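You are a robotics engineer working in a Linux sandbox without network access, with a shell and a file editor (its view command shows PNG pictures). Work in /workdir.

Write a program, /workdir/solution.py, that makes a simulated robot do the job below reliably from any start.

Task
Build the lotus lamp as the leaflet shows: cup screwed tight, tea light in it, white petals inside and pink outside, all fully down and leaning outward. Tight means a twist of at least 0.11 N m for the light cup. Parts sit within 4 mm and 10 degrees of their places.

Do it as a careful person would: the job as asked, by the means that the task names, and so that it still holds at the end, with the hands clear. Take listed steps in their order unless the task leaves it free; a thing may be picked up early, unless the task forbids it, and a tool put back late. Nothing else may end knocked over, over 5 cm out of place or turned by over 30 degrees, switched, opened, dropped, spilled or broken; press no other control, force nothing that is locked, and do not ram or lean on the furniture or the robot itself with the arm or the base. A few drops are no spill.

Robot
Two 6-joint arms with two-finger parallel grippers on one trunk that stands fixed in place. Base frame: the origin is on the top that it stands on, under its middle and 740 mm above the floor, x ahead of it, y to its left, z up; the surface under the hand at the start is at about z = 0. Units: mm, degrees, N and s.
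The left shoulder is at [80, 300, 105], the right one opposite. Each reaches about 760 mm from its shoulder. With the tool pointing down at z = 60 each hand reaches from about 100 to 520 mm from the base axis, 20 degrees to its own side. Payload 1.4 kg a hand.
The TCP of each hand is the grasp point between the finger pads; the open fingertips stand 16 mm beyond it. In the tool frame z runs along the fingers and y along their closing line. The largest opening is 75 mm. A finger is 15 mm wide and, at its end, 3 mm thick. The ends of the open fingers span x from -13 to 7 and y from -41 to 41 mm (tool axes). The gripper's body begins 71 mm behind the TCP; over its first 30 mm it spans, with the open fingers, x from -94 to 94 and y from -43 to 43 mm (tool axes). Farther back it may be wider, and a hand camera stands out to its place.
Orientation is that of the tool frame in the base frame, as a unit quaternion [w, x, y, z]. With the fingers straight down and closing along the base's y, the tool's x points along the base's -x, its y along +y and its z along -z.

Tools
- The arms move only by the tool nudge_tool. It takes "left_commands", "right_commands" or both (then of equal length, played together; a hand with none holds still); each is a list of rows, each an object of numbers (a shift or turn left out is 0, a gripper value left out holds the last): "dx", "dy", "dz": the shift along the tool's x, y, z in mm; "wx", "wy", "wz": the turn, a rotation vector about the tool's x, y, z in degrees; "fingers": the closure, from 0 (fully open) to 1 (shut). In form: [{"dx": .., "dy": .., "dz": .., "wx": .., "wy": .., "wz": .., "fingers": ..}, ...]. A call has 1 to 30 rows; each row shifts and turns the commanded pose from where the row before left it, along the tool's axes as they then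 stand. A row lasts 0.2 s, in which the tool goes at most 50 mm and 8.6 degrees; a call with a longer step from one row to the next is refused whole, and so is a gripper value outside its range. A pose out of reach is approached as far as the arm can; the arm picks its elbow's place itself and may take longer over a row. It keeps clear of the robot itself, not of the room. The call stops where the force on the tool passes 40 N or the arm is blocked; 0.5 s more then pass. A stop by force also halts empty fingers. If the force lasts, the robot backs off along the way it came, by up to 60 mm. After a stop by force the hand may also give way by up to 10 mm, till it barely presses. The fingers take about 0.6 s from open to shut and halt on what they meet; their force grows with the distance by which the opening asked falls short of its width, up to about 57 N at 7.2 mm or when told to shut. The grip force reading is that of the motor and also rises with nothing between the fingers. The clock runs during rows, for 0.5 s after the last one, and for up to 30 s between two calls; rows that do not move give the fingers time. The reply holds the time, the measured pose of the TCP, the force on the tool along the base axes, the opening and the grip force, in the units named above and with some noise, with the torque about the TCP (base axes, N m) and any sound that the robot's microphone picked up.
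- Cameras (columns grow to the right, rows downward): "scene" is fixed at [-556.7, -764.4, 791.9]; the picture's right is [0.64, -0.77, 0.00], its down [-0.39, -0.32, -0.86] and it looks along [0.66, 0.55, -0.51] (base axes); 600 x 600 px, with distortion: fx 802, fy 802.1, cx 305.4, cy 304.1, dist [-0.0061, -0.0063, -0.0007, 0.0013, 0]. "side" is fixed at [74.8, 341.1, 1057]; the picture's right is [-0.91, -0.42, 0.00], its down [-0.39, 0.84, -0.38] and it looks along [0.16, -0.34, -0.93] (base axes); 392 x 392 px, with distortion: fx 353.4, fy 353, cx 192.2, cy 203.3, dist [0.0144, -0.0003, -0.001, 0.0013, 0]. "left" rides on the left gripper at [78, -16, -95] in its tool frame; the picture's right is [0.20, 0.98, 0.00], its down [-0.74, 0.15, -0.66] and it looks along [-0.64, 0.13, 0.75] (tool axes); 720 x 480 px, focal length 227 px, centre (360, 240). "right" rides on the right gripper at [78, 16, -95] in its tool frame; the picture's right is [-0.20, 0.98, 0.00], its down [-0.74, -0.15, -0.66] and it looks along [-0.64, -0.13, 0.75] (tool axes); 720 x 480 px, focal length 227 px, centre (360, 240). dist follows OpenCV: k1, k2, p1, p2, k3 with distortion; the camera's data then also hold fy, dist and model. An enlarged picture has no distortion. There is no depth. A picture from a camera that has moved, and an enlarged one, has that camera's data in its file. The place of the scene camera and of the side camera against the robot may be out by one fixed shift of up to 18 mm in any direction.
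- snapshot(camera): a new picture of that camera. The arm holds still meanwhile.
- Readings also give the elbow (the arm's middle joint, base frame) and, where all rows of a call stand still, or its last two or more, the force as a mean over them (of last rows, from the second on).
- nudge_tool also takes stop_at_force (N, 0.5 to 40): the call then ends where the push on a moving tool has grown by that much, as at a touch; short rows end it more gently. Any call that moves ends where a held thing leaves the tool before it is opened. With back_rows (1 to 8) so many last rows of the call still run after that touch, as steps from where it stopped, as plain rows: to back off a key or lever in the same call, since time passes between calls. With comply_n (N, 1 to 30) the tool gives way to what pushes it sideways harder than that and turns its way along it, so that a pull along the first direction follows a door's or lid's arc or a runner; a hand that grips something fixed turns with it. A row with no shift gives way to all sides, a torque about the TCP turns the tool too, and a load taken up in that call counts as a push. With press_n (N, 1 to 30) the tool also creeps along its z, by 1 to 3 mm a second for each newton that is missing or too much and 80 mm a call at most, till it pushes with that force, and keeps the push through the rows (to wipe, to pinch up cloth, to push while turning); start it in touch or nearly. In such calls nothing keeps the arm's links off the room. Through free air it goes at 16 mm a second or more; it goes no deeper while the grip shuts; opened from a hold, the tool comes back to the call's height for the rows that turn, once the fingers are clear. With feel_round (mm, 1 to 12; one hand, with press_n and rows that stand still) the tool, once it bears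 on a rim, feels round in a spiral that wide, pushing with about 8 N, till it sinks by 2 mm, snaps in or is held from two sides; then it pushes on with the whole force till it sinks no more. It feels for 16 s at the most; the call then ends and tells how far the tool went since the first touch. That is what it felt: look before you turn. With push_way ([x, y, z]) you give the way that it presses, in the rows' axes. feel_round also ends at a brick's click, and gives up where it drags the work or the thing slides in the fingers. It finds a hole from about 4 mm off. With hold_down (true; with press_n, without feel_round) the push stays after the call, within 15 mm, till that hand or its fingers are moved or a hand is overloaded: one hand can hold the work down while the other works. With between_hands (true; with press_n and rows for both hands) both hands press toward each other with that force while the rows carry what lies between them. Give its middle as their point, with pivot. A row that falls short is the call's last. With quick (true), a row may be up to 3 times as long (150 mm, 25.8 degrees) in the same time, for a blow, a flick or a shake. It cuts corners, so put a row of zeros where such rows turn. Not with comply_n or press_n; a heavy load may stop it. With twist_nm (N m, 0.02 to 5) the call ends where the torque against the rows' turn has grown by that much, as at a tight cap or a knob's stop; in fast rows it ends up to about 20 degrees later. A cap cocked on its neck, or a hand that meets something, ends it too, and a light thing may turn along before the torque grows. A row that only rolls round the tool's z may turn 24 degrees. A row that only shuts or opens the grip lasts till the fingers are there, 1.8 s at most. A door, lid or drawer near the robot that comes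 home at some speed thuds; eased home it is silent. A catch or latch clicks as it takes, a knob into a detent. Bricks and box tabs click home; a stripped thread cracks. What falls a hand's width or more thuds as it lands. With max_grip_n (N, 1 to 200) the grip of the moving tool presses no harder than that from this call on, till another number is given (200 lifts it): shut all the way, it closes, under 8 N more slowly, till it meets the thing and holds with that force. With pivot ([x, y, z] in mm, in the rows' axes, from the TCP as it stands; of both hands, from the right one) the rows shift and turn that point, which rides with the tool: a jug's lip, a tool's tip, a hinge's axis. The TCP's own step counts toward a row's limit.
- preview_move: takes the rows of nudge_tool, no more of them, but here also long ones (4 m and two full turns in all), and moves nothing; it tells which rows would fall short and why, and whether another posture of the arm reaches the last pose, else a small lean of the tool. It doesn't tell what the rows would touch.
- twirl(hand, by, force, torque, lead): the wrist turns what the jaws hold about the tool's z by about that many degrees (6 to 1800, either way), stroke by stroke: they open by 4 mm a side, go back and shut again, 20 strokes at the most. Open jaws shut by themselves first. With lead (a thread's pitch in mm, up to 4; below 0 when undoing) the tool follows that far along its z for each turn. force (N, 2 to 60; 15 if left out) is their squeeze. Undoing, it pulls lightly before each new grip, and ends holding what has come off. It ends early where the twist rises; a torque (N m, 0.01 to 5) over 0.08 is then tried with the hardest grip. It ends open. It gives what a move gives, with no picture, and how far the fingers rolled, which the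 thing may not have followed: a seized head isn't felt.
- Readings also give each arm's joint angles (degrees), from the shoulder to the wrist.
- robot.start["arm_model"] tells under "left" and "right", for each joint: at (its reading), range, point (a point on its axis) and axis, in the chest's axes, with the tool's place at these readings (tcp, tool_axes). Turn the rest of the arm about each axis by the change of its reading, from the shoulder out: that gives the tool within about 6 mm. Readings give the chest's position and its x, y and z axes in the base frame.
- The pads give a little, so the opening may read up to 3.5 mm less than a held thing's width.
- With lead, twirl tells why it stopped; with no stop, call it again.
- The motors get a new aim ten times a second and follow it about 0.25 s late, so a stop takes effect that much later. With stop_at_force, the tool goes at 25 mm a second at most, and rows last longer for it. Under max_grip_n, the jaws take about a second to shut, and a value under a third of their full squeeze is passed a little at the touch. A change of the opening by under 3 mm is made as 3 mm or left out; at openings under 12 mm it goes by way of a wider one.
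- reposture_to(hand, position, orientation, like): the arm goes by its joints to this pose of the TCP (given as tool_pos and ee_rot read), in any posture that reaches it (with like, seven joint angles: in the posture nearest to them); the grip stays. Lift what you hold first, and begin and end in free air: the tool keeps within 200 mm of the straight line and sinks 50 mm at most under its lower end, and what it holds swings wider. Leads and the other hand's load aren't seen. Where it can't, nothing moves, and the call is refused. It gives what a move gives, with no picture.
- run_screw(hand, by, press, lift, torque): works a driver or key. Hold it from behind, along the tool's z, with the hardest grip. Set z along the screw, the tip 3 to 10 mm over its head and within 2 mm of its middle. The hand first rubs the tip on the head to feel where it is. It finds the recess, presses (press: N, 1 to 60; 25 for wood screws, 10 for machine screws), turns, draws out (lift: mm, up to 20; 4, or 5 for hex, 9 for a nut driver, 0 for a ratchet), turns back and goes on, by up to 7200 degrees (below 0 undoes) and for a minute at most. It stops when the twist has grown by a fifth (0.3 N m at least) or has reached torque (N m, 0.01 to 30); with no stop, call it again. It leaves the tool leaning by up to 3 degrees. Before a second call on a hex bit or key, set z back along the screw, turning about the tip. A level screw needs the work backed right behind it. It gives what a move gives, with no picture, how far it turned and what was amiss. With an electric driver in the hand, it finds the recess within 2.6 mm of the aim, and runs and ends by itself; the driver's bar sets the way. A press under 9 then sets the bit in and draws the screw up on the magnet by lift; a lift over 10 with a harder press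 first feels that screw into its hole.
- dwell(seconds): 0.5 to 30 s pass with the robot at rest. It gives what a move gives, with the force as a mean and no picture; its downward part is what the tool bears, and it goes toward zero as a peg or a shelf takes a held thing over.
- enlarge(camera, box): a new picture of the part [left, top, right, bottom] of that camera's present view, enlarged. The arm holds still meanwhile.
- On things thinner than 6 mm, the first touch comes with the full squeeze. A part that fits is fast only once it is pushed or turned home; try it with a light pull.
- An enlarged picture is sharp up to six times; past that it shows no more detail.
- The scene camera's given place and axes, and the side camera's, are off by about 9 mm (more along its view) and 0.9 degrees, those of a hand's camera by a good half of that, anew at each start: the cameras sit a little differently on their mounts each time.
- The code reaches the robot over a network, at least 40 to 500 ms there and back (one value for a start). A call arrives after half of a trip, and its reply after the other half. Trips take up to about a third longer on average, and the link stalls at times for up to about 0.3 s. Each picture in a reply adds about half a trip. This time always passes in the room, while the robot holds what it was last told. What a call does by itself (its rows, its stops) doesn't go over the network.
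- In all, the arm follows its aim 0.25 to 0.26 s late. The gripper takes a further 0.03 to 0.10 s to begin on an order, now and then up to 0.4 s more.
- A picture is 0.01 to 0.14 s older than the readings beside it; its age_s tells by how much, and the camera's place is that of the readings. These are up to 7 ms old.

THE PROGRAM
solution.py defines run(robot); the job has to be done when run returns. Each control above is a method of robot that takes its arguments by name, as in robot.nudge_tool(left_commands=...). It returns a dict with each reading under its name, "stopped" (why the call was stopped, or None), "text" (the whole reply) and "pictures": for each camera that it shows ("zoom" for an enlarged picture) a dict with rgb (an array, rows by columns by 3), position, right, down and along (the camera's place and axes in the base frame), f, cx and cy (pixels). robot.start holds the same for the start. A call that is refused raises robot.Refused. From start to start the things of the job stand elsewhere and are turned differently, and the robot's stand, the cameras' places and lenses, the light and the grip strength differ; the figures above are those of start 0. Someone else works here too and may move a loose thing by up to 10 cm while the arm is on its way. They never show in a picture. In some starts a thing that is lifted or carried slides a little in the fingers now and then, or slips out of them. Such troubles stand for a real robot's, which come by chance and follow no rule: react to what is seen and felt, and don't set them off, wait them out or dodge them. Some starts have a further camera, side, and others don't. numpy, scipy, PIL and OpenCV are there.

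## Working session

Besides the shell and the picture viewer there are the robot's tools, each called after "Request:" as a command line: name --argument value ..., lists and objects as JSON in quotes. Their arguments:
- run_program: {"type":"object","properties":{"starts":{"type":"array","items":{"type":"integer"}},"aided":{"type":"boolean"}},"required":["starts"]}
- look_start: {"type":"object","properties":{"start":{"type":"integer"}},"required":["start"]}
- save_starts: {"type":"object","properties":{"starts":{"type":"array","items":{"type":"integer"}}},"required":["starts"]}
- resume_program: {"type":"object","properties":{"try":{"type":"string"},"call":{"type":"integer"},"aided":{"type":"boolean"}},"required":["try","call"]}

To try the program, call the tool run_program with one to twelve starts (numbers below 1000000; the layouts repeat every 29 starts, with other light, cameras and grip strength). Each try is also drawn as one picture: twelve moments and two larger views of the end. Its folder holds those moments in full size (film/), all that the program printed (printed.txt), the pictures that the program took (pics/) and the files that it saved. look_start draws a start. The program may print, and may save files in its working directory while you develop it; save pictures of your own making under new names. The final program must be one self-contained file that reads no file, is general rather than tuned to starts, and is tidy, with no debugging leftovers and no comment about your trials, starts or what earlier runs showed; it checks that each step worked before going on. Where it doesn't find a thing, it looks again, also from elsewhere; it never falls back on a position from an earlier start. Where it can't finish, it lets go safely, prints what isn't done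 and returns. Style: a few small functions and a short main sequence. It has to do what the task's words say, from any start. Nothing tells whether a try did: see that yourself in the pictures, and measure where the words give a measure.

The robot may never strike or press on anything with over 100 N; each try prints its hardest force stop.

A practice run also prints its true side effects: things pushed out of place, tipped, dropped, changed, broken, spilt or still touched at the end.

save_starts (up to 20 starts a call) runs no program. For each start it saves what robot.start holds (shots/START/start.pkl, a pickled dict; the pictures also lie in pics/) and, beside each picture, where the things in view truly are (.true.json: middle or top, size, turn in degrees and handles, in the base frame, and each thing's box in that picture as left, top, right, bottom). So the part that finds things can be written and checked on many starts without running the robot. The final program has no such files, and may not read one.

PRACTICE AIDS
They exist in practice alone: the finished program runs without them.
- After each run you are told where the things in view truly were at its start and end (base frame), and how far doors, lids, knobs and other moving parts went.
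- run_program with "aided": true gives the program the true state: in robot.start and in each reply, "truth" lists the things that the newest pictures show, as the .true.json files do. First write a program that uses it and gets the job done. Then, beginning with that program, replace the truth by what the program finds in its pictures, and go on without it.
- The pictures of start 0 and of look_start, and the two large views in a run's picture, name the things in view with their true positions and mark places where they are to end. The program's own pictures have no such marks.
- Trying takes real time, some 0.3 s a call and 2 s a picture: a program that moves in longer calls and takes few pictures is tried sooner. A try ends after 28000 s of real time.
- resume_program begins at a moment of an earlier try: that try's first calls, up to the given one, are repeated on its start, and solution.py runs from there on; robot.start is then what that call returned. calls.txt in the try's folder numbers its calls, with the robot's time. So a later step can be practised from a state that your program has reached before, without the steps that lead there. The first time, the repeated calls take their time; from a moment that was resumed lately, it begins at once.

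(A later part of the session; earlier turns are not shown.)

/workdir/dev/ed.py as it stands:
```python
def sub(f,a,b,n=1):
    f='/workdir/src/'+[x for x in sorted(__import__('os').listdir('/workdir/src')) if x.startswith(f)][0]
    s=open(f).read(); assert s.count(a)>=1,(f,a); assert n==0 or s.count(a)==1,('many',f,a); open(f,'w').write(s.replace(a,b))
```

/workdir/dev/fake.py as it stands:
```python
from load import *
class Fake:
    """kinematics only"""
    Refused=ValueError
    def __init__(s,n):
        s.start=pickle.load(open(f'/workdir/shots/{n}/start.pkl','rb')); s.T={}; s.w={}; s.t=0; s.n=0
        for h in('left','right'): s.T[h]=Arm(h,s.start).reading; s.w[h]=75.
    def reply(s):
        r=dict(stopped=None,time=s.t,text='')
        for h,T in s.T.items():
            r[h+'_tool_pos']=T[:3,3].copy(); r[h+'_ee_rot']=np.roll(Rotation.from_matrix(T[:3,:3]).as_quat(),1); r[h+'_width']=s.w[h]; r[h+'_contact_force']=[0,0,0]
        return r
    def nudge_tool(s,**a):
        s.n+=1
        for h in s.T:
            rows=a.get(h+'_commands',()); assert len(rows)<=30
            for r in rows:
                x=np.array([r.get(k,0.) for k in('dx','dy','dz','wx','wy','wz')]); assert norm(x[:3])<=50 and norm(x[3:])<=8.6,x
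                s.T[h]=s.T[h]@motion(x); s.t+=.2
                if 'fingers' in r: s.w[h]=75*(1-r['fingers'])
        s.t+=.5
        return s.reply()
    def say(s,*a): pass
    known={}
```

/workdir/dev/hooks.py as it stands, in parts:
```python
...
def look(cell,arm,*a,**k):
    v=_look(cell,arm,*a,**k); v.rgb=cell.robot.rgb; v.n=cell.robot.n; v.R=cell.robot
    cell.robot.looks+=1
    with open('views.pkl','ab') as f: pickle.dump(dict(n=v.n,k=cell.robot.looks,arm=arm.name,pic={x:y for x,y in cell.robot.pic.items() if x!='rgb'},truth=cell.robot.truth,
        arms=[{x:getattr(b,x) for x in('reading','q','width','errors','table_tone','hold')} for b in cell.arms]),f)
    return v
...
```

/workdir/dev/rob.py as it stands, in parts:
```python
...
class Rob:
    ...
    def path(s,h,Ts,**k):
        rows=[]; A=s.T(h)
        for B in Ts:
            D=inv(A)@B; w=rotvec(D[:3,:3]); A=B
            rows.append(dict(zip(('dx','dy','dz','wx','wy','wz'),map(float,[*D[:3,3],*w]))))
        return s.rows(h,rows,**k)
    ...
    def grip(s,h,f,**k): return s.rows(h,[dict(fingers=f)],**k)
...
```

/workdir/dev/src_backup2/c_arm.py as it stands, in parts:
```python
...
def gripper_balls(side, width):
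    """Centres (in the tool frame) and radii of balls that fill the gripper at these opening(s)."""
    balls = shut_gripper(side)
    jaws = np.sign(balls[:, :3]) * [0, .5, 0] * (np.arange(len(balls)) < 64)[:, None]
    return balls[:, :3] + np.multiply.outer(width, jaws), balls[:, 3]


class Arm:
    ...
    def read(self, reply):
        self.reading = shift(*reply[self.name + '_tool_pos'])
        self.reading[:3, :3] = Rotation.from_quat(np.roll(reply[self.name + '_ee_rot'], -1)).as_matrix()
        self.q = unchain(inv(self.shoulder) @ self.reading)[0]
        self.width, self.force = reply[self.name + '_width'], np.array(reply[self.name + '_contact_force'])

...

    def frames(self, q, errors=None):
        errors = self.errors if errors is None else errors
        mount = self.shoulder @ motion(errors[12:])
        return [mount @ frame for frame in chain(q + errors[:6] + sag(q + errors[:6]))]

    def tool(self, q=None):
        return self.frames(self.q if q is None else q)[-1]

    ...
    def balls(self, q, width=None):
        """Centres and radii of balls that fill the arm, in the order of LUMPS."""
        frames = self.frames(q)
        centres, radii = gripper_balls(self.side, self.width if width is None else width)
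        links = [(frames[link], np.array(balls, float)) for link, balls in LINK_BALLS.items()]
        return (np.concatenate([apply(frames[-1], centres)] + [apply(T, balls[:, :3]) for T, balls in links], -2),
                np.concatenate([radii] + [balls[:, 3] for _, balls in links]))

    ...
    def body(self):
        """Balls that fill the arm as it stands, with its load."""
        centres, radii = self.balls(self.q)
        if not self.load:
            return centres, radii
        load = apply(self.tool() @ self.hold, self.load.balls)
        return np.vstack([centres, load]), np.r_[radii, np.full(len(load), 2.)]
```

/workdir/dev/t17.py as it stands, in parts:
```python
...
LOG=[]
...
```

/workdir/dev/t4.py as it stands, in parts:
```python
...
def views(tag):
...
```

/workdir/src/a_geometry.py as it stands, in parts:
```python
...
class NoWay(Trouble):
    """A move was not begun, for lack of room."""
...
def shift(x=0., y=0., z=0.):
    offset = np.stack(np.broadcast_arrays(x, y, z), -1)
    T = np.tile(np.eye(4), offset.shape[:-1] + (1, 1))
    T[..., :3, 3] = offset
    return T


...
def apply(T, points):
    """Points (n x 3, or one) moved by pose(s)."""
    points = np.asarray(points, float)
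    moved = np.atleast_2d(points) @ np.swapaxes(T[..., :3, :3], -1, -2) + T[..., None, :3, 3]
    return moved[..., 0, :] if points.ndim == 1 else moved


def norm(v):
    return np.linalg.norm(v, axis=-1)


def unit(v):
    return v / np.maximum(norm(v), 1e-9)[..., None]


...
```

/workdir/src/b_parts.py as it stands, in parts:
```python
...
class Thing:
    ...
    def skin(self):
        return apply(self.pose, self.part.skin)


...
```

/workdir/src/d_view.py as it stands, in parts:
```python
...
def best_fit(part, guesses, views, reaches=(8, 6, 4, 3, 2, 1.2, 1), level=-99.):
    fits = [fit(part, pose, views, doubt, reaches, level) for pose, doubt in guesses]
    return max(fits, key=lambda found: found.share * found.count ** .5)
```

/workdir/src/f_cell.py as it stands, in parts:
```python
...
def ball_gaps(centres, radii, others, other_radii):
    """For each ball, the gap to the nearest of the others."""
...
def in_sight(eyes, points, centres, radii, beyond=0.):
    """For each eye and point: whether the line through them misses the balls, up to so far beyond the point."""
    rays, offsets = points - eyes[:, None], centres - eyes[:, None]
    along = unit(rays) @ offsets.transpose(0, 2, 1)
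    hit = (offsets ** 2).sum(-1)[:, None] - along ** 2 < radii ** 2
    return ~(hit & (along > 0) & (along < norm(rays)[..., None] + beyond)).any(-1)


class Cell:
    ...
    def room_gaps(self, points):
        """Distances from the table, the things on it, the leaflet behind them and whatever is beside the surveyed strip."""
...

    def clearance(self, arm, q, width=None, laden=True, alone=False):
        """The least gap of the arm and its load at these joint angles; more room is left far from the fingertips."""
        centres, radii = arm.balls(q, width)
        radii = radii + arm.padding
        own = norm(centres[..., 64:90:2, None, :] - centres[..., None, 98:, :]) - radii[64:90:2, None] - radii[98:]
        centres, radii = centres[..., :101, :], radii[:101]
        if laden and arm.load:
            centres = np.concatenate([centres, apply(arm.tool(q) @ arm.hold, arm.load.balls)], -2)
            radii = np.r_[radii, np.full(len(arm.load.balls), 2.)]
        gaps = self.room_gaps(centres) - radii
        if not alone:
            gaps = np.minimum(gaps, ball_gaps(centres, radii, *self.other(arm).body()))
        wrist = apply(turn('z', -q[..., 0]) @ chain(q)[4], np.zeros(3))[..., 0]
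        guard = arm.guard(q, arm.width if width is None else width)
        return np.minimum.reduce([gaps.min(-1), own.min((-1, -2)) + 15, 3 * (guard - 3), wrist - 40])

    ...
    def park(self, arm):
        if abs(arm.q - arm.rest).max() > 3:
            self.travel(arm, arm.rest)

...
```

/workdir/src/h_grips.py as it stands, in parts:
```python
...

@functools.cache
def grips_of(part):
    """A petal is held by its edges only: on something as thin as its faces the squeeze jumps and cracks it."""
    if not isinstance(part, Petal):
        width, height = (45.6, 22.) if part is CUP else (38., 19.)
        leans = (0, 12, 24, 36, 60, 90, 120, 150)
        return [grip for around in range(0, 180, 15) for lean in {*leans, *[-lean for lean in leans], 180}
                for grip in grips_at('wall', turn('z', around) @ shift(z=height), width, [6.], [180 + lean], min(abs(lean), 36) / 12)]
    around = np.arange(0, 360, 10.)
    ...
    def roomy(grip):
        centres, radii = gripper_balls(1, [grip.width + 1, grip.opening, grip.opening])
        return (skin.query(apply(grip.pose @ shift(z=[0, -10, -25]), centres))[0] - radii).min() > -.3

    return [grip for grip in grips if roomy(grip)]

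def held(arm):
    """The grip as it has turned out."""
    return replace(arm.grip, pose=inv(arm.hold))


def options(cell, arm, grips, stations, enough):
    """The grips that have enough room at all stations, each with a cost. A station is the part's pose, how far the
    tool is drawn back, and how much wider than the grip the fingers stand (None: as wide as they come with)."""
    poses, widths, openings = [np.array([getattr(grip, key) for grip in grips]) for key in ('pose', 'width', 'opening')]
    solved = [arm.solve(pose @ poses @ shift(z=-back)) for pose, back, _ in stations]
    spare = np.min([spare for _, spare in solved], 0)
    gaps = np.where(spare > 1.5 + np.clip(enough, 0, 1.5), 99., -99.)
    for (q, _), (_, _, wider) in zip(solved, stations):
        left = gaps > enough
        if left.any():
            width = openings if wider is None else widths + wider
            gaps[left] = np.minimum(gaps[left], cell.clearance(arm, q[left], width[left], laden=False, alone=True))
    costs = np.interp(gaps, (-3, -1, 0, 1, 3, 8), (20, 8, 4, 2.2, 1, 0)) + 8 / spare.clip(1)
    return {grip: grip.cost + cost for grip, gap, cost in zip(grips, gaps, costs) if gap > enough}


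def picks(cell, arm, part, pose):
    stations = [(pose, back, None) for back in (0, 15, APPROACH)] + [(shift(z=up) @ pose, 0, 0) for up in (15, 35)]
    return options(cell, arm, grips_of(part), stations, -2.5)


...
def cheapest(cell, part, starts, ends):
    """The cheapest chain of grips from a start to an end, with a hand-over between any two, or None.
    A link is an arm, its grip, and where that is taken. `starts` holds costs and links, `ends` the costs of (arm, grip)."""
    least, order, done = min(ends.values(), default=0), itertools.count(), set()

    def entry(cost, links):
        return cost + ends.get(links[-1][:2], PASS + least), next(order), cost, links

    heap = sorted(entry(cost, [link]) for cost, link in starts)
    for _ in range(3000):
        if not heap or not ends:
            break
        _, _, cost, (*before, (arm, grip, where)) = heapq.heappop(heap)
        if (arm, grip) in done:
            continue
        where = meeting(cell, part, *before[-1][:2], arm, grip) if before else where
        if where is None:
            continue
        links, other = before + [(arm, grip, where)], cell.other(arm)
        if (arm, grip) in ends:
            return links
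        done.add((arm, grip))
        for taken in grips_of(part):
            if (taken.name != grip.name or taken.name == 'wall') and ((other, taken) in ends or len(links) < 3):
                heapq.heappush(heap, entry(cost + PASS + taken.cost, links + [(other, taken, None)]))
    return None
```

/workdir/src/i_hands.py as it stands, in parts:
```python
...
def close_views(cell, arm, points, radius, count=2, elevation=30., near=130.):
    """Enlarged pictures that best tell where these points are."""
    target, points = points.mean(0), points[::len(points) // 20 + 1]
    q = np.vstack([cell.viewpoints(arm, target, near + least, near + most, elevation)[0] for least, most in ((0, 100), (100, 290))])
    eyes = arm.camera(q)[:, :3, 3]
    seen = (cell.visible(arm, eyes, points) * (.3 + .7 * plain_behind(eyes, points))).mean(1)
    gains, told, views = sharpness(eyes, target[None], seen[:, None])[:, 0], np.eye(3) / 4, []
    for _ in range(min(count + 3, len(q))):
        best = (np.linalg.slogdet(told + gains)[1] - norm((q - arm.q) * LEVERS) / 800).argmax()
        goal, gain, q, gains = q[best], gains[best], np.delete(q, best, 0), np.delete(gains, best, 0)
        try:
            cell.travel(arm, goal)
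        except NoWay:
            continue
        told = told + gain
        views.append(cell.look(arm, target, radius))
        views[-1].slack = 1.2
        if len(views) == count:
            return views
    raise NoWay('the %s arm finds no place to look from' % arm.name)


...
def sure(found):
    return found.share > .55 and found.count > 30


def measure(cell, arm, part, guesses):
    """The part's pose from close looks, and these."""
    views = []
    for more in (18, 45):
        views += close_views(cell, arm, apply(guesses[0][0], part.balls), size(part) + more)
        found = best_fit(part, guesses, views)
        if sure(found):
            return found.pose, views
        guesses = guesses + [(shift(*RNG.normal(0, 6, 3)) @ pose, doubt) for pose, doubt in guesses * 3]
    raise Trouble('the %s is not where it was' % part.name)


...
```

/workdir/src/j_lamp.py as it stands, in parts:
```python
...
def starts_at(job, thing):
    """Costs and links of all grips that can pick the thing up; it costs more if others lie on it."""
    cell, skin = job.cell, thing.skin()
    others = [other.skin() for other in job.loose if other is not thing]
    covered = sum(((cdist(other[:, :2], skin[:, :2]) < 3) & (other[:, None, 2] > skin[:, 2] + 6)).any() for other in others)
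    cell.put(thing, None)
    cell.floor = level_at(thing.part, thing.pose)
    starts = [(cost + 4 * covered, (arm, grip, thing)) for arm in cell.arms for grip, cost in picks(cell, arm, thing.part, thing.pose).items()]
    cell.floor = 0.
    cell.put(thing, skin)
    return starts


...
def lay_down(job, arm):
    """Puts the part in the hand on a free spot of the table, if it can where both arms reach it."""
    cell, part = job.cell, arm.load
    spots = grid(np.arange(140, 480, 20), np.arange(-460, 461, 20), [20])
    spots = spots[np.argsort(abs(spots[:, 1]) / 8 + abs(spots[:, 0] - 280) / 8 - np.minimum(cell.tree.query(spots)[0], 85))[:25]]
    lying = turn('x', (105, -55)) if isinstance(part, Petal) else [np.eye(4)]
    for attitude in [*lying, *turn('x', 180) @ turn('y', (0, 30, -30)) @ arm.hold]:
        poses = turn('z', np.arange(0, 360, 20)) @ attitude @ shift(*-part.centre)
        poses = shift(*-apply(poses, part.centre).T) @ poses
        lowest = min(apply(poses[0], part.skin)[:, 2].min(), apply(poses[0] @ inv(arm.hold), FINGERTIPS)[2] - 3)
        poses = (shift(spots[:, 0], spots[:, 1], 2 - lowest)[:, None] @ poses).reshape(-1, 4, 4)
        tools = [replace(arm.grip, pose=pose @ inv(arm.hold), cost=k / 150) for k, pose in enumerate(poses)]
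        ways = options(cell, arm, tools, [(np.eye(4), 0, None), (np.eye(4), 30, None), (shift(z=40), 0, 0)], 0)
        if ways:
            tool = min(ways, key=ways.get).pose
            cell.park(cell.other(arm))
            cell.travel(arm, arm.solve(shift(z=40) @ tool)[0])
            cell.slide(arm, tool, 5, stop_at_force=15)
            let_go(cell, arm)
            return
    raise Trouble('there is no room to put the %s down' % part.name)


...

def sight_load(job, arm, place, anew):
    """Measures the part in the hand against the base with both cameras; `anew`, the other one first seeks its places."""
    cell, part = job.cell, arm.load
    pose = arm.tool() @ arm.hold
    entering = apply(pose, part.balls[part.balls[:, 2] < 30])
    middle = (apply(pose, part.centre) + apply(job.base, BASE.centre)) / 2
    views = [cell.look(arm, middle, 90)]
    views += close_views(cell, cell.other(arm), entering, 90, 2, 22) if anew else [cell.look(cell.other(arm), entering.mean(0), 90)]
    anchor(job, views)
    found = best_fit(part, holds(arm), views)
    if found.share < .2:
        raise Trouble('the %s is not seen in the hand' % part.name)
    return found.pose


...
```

```bash
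cd /workdir; python - <<'E'
import sys; sys.path.insert(0,'dev')
from ed import sub
sub('h',"""        centres, radii = gripper_balls(1, [grip.width + 1, grip.opening, grip.opening])
        return (skin.query(apply(grip.pose @ shift(z=[0, -10, -25]), centres))[0] - radii).min() > -.3
""","""        centres, radii = gripper_balls(1, [grip.width + 1] + [grip.opening] * 3)
        return (skin.query(apply(grip.pose @ shift(z=[0, -10, -25, -APPROACH]), centres), distance_upper_bound=40)[0] - radii).min() > -.3
""")
sub('h','''def held(arm):''','''@functools.cache
def relays(part):
    """A few firm grips from all sides, for the way between two hand-overs."""
    least = {name: min((grip.cost for grip in grips_of(part) if grip.name == name), default=0) for name in PLAY}
    return [grip for grip in grips_of(part) if grip.cost == least[grip.name]][::3]


def held(arm):''')
sub('h',"""        for taken in grips_of(part):
            if (taken.name != grip.name or taken.name == 'wall') and ((other, taken) in ends or len(links) < 3):
""","""        for taken in [end for owner, end in ends if owner is other] + relays(part) * (len(links) < 3):
            if taken.name != grip.name or taken.name == 'wall':
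""")
sub('h',"for _ in range(3000):","for _ in range(12000):")
sub('h',"    return options(cell, arm, grips_of(part), stations, -2.5)\n","""    found = options(cell, arm, grips_of(part), stations, -2.5)
    return [(found[grip], grip) for name in PLAY for grip in sorted((grip for grip in found if grip.name == name), key=found.get)[:25]]
""")
sub('j',"for grip, cost in picks(cell, arm, thing.part, thing.pose).items()]","for cost, grip in picks(cell, arm, thing.part, thing.pose)]")
sub('h',"laden=False, alone=True","ahead=True",0)
sub('f','''    def clearance(self, arm, q, width=None, laden=True, alone=False):
        """The least gap of the arm and its load at these joint angles; more room is left far from the fingertips."""
        centres, radii = arm.balls(q, width)''','''    def clearance(self, arm, q, width=None, ahead=False):
        """The least gap of the arm and its load at these joint angles; more room is left far from the fingertips.
        For planning `ahead`, the load is left out and the other arm is taken as parked."""
        other = self.other(arm)
        centres, radii = arm.balls(q, width)''')
sub('f',"if laden and arm.load:","if arm.load and not ahead:")
sub('f','''        gaps = self.room_gaps(centres) - radii
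        if not alone:
            gaps = np.minimum(gaps, ball_gaps(centres, radii, *self.other(arm).body()))
''','''        gaps = np.minimum(self.room_gaps(centres) - radii,
                          ball_gaps(centres, radii, *(other.balls(other.rest) if ahead else other.body())))
''')
sub('f','''    rays, offsets = points - eyes[:, None], centres - eyes[:, None]
    along = unit(rays) @ offsets.transpose(0, 2, 1)
    hit = (offsets ** 2).sum(-1)[:, None] - along ** 2 < radii ** 2
    return ~(hit & (along > 0) & (along < norm(rays)[..., None] + beyond)).any(-1)
''','''    seen = np.zeros((len(eyes), len(points)), bool)
    for k, offsets in enumerate(centres - eyes[:, None]):
        rays = points - eyes[k]
        along = unit(rays) @ offsets.T
        hit = along > np.sqrt(np.maximum((offsets ** 2).sum(1) - radii ** 2, 0))
        seen[k] = ~(hit & (along < norm(rays)[:, None] + beyond)).any(1)
    return seen
''')
sub('i','''        if len(views) == count:
            return views
    raise NoWay('the %s arm finds no place to look from' % arm.name)
''','''        if len(views) == count:
            break
    return views
''')
sub('i','''        found = best_fit(part, guesses, views)
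        if sure(found):
''','''        found = views and best_fit(part, guesses, views)
        if found and sure(found):
''')
sub('i','"""Enlarged pictures that best tell where these points are."""','"""Enlarged pictures that best tell where these points are: so many, if the arm gets to enough places."""')
sub('j','''    views += close_views(cell, cell.other(arm), entering, 90, 2, 22) if anew else [cell.look(cell.other(arm), entering.mean(0), 90)]
''','''    if anew:
        views += close_views(cell, other, entering, 90, 2, 22)
    elif not other.parked():
        views.append(cell.look(other, entering.mean(0), 90))
''')
sub('j','''    cell, part = job.cell, arm.load
    pose = arm.tool() @ arm.hold
''','''    cell, part, other = job.cell, arm.load, job.cell.other(arm)
    pose = arm.tool() @ arm.hold
''')
sub('j','def sight_load(job, arm, place, anew)','def sight_load(job, arm, anew)')
sub('j','sight_load(job, arm, place, ','sight_load(job, arm, ',0)
sub('f',"if abs(arm.q - arm.rest).max() > 3:","if not arm.parked():")
sub('c','''    def frames(self, q, errors=None):''','''    def parked(self):
        return abs(self.q - self.rest).max() < 3

    def frames(self, q, errors=None):''')
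s=open('dev/t17.py').read()
s=s.replace("LOG=[]","""LOG=[]
_cv=M.close_views
def cv(*a,**k):
    r=_cv(*a,**k)
    if len(r)<2: LOG.append('(v%d)'%len(r))
    return r
M.close_views=cv""")
open('dev/t17.py','w').write(s)
E
(python dev/t17.py 3 7 8 11 26 > dev/a.out &  python dev/t17.py 12 15 18 24 19 > dev/b.out; wait); cat dev/a.out dev/b.out
```

```text
3 [ 394. -111.] Rw>0:3 [r195] Rw>0:4 Rb>2:2 RtLb>4:2 RtLb>3:3 RtLb>1:4 Rb>0:5 LtRb>1:3 RtLb>2:2 LtRb>4:2 LtRb>0:2 LbRtLb>3:2 cpu 30 sim 637 calls 319 rss 231
7 [410.  35.] Lw>0:3 [l150] Lw>0:5 RtLb>4:2 RtLb>1:2 LtRb>2:3 LtRb>3:3 RtLb>0:5 Lb>2:3 LtRb>3:3 LtRb>1:2 LbRtLb>4:3 LbRtLb>0:2 cpu 31 sim 651 calls 333 rss 233
8 [378. 285.] Lw>0:2 [l195] Lw>0:3 RtLb>1:2 RtLb>2:2 RtLb>4:2 Lb>3:6 RbLtRb>0:4 LtRb>0:2 LtRb>4:2 LbRtLb>1:2 LbRtLb>2:2 LbRtLb>3:2 cpu 28 sim 735 calls 358 rss 233
11 [398.  67.] Lw>0:4 [l175] Lw>0:4 Rb>2:2 Rb>0:2 RtLb>1:4 RtLb>3:3 RtLb>4:4 Lb>1:3 LtRb>0:2 LtRb>4:2 RtLb>3:2 RtLb>2:2 cpu 31 sim 559 calls 290 rss 233
26 [404. -82.] Rw>0:3 [r175] Rw>0:4 RtLb>0:2 RtLb>1:2 RtLb>3:2 RtLb>4:3 RbLtRb>2:4 LtRb>0:2 LtRb>4:2 LtRb>3:2 RbLtRb>1:3 LbRtLb>2:2 cpu 30 sim 731 calls 356 rss 233
12 [403.  43.] Lw>0:3 [l145] Lw>0:4 Rb>4:2 LtRb>2:2 RtLb>0:2 RtLb>3:5 RtLb>1:3 LtRb>2:2 LtRb>3:4 LtRb>1:2 LtRb>0:3 LbRtLb>4:3 cpu 33 sim 683 calls 330 rss 223
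15 [355. 180.] Lw>0:2 [l195] Lw>0:5 Rb>2:2 RtLb>4:2 RtLb>3:3 RtLb>1:2 Rb>0:4 LtRb>0:2 LtRb>4:2 LbRtLb>1:2 LtRb>3:4 LbRtLb>2:2 cpu 29 sim 673 calls 326 rss 223
18 [397.  -1.] Rw>0:4 [l135] Rw !! the tea light cannot be seated as it is held ['<module>', 'fit_part'] left{0: 40} right{0: 40} cpu 7 sim 50 calls 28 rss 223
24 [384. -96.] Rw>0:3 [r195] Rw>0:4 LtRb>2:2 RtLb>0:2 RtLb>3:3 RtLb>4:3 RbLtRb>1:5 LtRb>1:3 RtLb>2:2 LtRb>4:2 LtRb>0:2 LtRb>3:2 cpu 31 sim 681 calls 339 rss 242
19 [381.  -1.] Rw>0:3 [l150] Rw>0:5 RtLb>1:2 RtLb>3:2 LtRb>2:5 RtLb>0:2 Rb>4:8 Rb>1:4 LtRb>0:2 LtRb>4:2 RtLb>2:3 LtRb>3:2 cpu 29 sim 590 calls 305 rss 242
```

```bash
cd /workdir; wc -l src/*.py; cat src/a_geometry.py src/b_parts.py
```

```text
  114 src/a_geometry.py
  153 src/b_parts.py
  156 src/c_arm.py
  168 src/d_view.py
   80 src/e_calibrate.py
  238 src/f_cell.py
   85 src/g_setup.py
  162 src/g_survey.py
  147 src/h_grips.py
  107 src/i_hands.py
  266 src/j_lamp.py
   77 src/k_main.py
 1753 total
"""Builds the lotus lamp: cup, tea light, five white petals, five pink petals.

The arms are first calibrated against the lamp's base with their own cameras. Parts are found by
colour and measured by fitting their outlines. A petal is picked where it lies, passed between the
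hands till it is held upright by the edges of its blade, and pushed into its slot.
Units: mm, degrees, N. Poses are 4 x 4 matrices; the table is z = 0.
"""
import functools
import heapq
import itertools
from dataclasses import dataclass, replace

import cv2
import numpy as np
from scipy import ndimage
from scipy.optimize import least_squares
from scipy.spatial import cKDTree
from scipy.spatial.distance import cdist
from scipy.spatial.transform import Rotation

cv2.setNumThreads(1)
RNG = np.random.default_rng(0)


class Trouble(Exception):
    """A step did not work."""


class NoWay(Trouble):
    """A move was not begun, for lack of room."""


# ---------------------------------------------------------------- poses

def turn(axis, degrees):
    """Rotation(s) about the axis 'x', 'y' or 'z'."""
    a = np.radians(np.asarray(degrees, float))
    i, j = {'x': (1, 2), 'y': (2, 0), 'z': (0, 1)}[axis]
    T = np.tile(np.eye(4), a.shape + (1, 1))
    T[..., i, i] = T[..., j, j] = np.cos(a)
    T[..., j, i] = np.sin(a)
    T[..., i, j] = -np.sin(a)
    return T


def shift(x=0., y=0., z=0.):
    offset = np.stack(np.broadcast_arrays(x, y, z), -1)
    T = np.tile(np.eye(4), offset.shape[:-1] + (1, 1))
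    T[..., :3, 3] = offset
    return T


def motion(x):
    """Pose(s) from a shift and a rotation vector."""
    x = np.asarray(x, float)
    T = shift(x[..., 0], x[..., 1], x[..., 2])
    T.reshape(-1, 4, 4)[:, :3, :3] = Rotation.from_rotvec(x.reshape(-1, 6)[:, 3:], degrees=True).as_matrix()
    return T


def twist(T):
    """Shift and rotation vector of pose(s)."""
    return np.concatenate([T[..., :3, 3], Rotation.from_matrix(T[..., :3, :3]).as_rotvec(degrees=True)], -1)


def apply(T, points):
    """Points (n x 3, or one) moved by pose(s)."""
    points = np.asarray(points, float)
    moved = np.atleast_2d(points) @ np.swapaxes(T[..., :3, :3], -1, -2) + T[..., None, :3, 3]
    return moved[..., 0, :] if points.ndim == 1 else moved


def norm(v):
    return np.linalg.norm(v, axis=-1)


def unit(v):
    return v / np.maximum(norm(v), 1e-9)[..., None]


def apart(A, B):
    """Distance and angle between two poses."""
    d = twist(inv(A) @ B)
    return norm(d[..., :3]), norm(d[..., 3:])


def circle(radius, z=0., count=36):
    a = np.linspace(0, 2 * np.pi, count, endpoint=False)
    return np.stack([radius * np.cos(a), radius * np.sin(a), np.full(count, float(z))], 1)


def grid(*axes):
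    return np.stack(np.meshgrid(*axes, indexing='ij'), -1).reshape(-1, len(axes)).astype(float)


def facing(direction):
    """Rotation(s) that point z along the direction(s)."""
    x, y, z = np.moveaxis(unit(direction), -1, 0)
    return turn('z', np.degrees(np.arctan2(y, x))) @ turn('y', np.degrees(np.arccos(z)))


def upright(T):
    """The pose set level on the table."""
    return shift(*T[:2, 3]) @ turn('z', twist(T)[5])


def between(A, B, step=6., angle=3.):
    """Poses along the straight way from A (left out) to B."""
    change = twist(inv(A) @ B)
    count = int(max(norm(change[:3]) / step, norm(change[3:]) / angle)) + 1
    return A @ motion(np.linspace(0, 1, count + 1)[1:, None] * change)


inv = np.linalg.inv


# ---------------------------------------------------------------- the parts

YELLOW_TOP, GREEN_TOP, STUD_TOP, SLOT_DEPTH = 53., 40.9, 64., 19.


class Part:
    """A part made of convex solids, each given by its colour and its corners."""
    redundancy = 4      # so many neighbouring edge points share their errors
    seats = None        # its places in the base's frame
    mouth = drop = 0.   # how far above such a place it enters, and is let go

    def __init__(self, name, solids, skin, probes):
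        self.name, self.solids, self.skin = name, solids, skin
        self.probes = probes    # each is a colour, points that have it, and points nearby that don't
        self.centre = skin.mean(0)
        self.balls = skin[cKDTree(skin).query(np.unique(np.round(skin / 9) * 9, axis=0))[1]]

    def guesses(self, pose):
        """Poses that may be meant by this rough one, each with how far off it may be."""
        standing = (upright(shift(*apply(pose, self.centre))), (6, 6, 2, .3, .3, .3))
        tipped = [(pose @ shift(*self.centre) @ turn('x', flip) @ shift(*-self.centre), (6, 6, 6, 15, 15, 15)) for flip in (0, 180)]
        return [standing] if pose[2, 2] > .8 and pose[2, 3] < 15 else tipped + [standing]

    def edges(self, view, pose):
        """For each solid: its colour, points of its outline, and their outward normals in the picture."""
        outlines = []
        for colour, corners in self.solids:
            pixels = view.project(apply(pose, corners))
            hull = cv2.convexHull(pixels.astype(np.float32), returnPoints=False)[:, 0]
            normals = unit(pixels[np.roll(hull, -1)] - pixels[hull])[:, ::-1] * [1, -1]
            outlines.append((colour, corners[hull], normals, (normals * pixels[hull]).sum(1)))
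        for k, (colour, corners, normals, _) in enumerate(outlines):
            sides = np.roll(corners, -1, 0) - corners
            ends = np.cumsum(norm(sides))
            stations = np.arange(1, ends[-1], 2.)
            i = np.searchsorted(ends, stations)
            points = apply(pose, corners[i] + sides[i] * (1 - (ends[i] - stations) / norm(sides[i]))[:, None])
            pixels = view.project(points)
            outside = np.all([((pixels @ n.T - d).max(1) > 1.5) | (j == k) for j, (_, _, n, d) in enumerate(outlines)], 0)
            yield colour, points[outside], normals[i][outside]


def flat_edges(view, pose, points, beyond):
    """Points on the edges of a level face, and their normals in the picture, toward the points beyond them."""
    points, beyond = apply(pose, points), apply(pose, beyond)
    pixels = view.project(points)
    normals = unit(view.project(points + np.cross(beyond - points, pose[:3, 2])) - pixels)[:, ::-1] * [1, -1]
    return points, normals * np.sign((normals * (view.project(beyond) - pixels)).sum(1))[:, None]


class Round(Part):
    """A round part; each solid is a colour and a list of (radius, height)."""

    def __init__(self, name, *solids):
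        skin = [circle(r * share, z, 16) for _, rings in solids for r, z in rings for share in (1, .55)]
        colour, ((radius, low), (_, high)) = solids[0]
        probes = [(colour, np.vstack([circle(radius - 2, low + 2, 12), circle(radius - 2, high - 2, 12), circle(8, high - 2, 4)]),
                   np.vstack([circle(radius + 9, high, 12), circle(radius + 12, low, 12)]))]
        super().__init__(name, [(colour, np.vstack([circle(r, z) for r, z in rings])) for colour, rings in solids], np.vstack(skin), probes)


class Cup(Round):
    """The cup. Its rim and its floor are brighter than its walls, which shows it against any ground."""
    INNER, FLOOR = 20.6, 16.

    def edges(self, view, pose):
        yield from super().edges(view, pose)
        eye, ring = apply(inv(pose), view.pose[:3, 3]), circle(1, count=64)
        if eye[2] > 60 and view.scale(pose[:3, 3]) > 1.2:
            floor = ring * self.INNER + (0, 0, self.FLOOR)
            far = norm((floor + (eye - floor) * (28 - self.FLOOR) / (eye[2] - self.FLOOR))[:, :2]) < self.INNER - 1.5
            points = np.vstack([floor[far], ring[far] * self.INNER + (0, 0, 28), ring[~far] * 22.8 + (0, 0, 28)])
            yield 'bright', *flat_edges(view, pose, points, points + np.vstack([ring[far], -ring[far], ring[~far]]))


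class Petal(Part):
    """A petal. Its frame is at the foot of the tab: z up the tab, y the way the blade leans."""
    KNEE, FOLD, THICK = 24., 16., 5.5
    STATIONS = np.array([0, .2, .38, .52, .68, .86, 1])

    def __init__(self, colour, length, widths, lean, ring, top, phase):
        self.colour, self.length, self.widths = colour, length, widths
        self.slots = turn('z', phase - 90 + 72 * np.arange(5)) @ shift(0, ring, top)
        self.seats, self.mouth = self.slots @ shift(z=-SLOT_DEPTH), SLOT_DEPTH
        self.knee = shift(z=self.KNEE) @ turn('x', -lean)
        half = self.half(self.STATIONS, (0, 1))
        tab = np.vstack([grid((-8.3, 8.3), (-2.3, 2.3), [0]), grid((-9, 9), (-3, 3), (1, 25))])
        skin = np.vstack([self.surface(20, 4), grid(np.linspace(-9, 9, 5), (-3, 3), np.linspace(0, 24, 7))])
        inside, outside = [self.half(np.linspace(.06, .94, 8), shares, (0,), more) for shares, more in (((.3, .85), 0), ((1,), 6))]
        probes = [(colour, np.vstack([inside, inside * [-1, 1, 1]]), np.vstack([outside, outside * [-1, 1, 1]])),
                  ('white', grid((-6, 6), [0], (3, 9, 15, 21)), np.vstack([grid((-15, 15), [0], (2, 10)), grid((-5, 5), [0], [-6])]))]
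        super().__init__(colour + ' petal', [('white', tab), (colour, half), (colour, half * [-1, 1, 1])], skin, probes)

    def half(self, along, across, faces=(-THICK / 2, THICK / 2), more=0.):
        """Points on both faces of one half of the blade, at these shares of its length and width."""
        x, y, z = grid(across, faces, along).T
        x = x * np.interp(z, self.STATIONS, self.widths) + more
        return apply(self.knee @ turn('z', -self.FOLD), np.c_[x, y, z * self.length])

    def guesses(self, pose):
        chord = shift(*self.centre) @ facing(apply(self.knee, (0, 0, self.length)))
        return [(pose @ chord @ turn('z', flip) @ inv(chord), (6, 6, 6, 10, 10, 10)) for flip in (0, 180)]

    def surface(self, along, across):
        half = self.half(np.linspace(0, 1, along), np.linspace(0, 1, across))
        return np.vstack([half, half * [-1, 1, 1]])


WHITE = Petal('white', 70., (9, 16.9, 22.4, 23.4, 20.2, 11.3, .3), 18., 37.5, YELLOW_TOP, 0)
PINK = Petal('pink', 75.8, (9, 20.1, 26.8, 28., 24.1, 13.4, .3), 42., 60., GREEN_TOP, 36)
CUP = Cup('cup', ('gold', [(22.8, 14), (22.8, 28)]), ('gold', [(12, 0), (12, 14)]))
LIGHT = Round('tea light', ('white', [(19, 0), (19, 24)]), ('yellow', [(2.5, 24), (5, 32), (.5, 45)]))
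CUP.seats, CUP.mouth, CUP.drop = shift(z=[YELLOW_TOP]), STUD_TOP - YELLOW_TOP, 4.
LIGHT.seats, LIGHT.mouth, LIGHT.drop = shift(z=[69.5]), 11.5, 3.
DRUM = Round('yellow tier', ('yellow', [(48.85, GREEN_TOP), (48.85, YELLOW_TOP)]))
RACK = Part('rack', [('wood', grid((-90, 90), (-100, 100), (0, 27)))],
            np.array([point for point in grid(np.linspace(-90, 90, 61), np.linspace(-100, 100, 67), np.linspace(0, 27, 10))
                      if (abs(point) > [89, 99, 26]).any()]),
            [('wood', grid(np.linspace(-85, 85, 6), np.linspace(-95, 95, 6), [26]),
              np.vstack([grid((-100, 100), np.linspace(-95, 95, 6), [26]), grid(np.linspace(-85, 85, 6), (-110, 110), [26])]))])


class Base:
    """The lamp's base. It is measured by the rims of its yellow top and of its ten slots."""
    centre, redundancy = np.array([0, 0, YELLOW_TOP]), 1
    slots = np.concatenate([WHITE.slots, PINK.slots])
    skin = np.vstack([circle(r, z, int(1.3 * r)) for r, z in (
        (12, 53), (24, 53), (34, 53), (42, 53), (49, 53), (49, 47), (56, 41), (62, 41), (68, 41), (73.6, 41),
        (73.6, 35), (76, 29), (84, 26), (86, 18), (86, 8))] + [circle(3, STUD_TOP, 4)])

    def __init__(self):
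        long = grid(np.linspace(-7.5, 7.5, 8), (-3.4, 3.4), [0])
        short = grid((-9.55, 9.55), (-1.8, 0, 1.8), [0])
        rim, inward = np.vstack([long, short]), -np.sign(np.vstack([long * [0, 1, 0], short * [1, 0, 0]]))
        self.rims = np.vstack([circle(48.85, YELLOW_TOP, 90), *apply(self.slots, rim)])
        self.beyond = np.vstack([circle(49.85, YELLOW_TOP, 90), *apply(self.slots, rim + inward)])

    def edges(self, view, pose):
        yield 'light', *flat_edges(view, pose, self.rims, self.beyond)


@dataclass(eq=False)
class Thing:
    part: Part
    pose: np.ndarray

    def skin(self):
        return apply(self.pose, self.part.skin)


BASE = Base()
```

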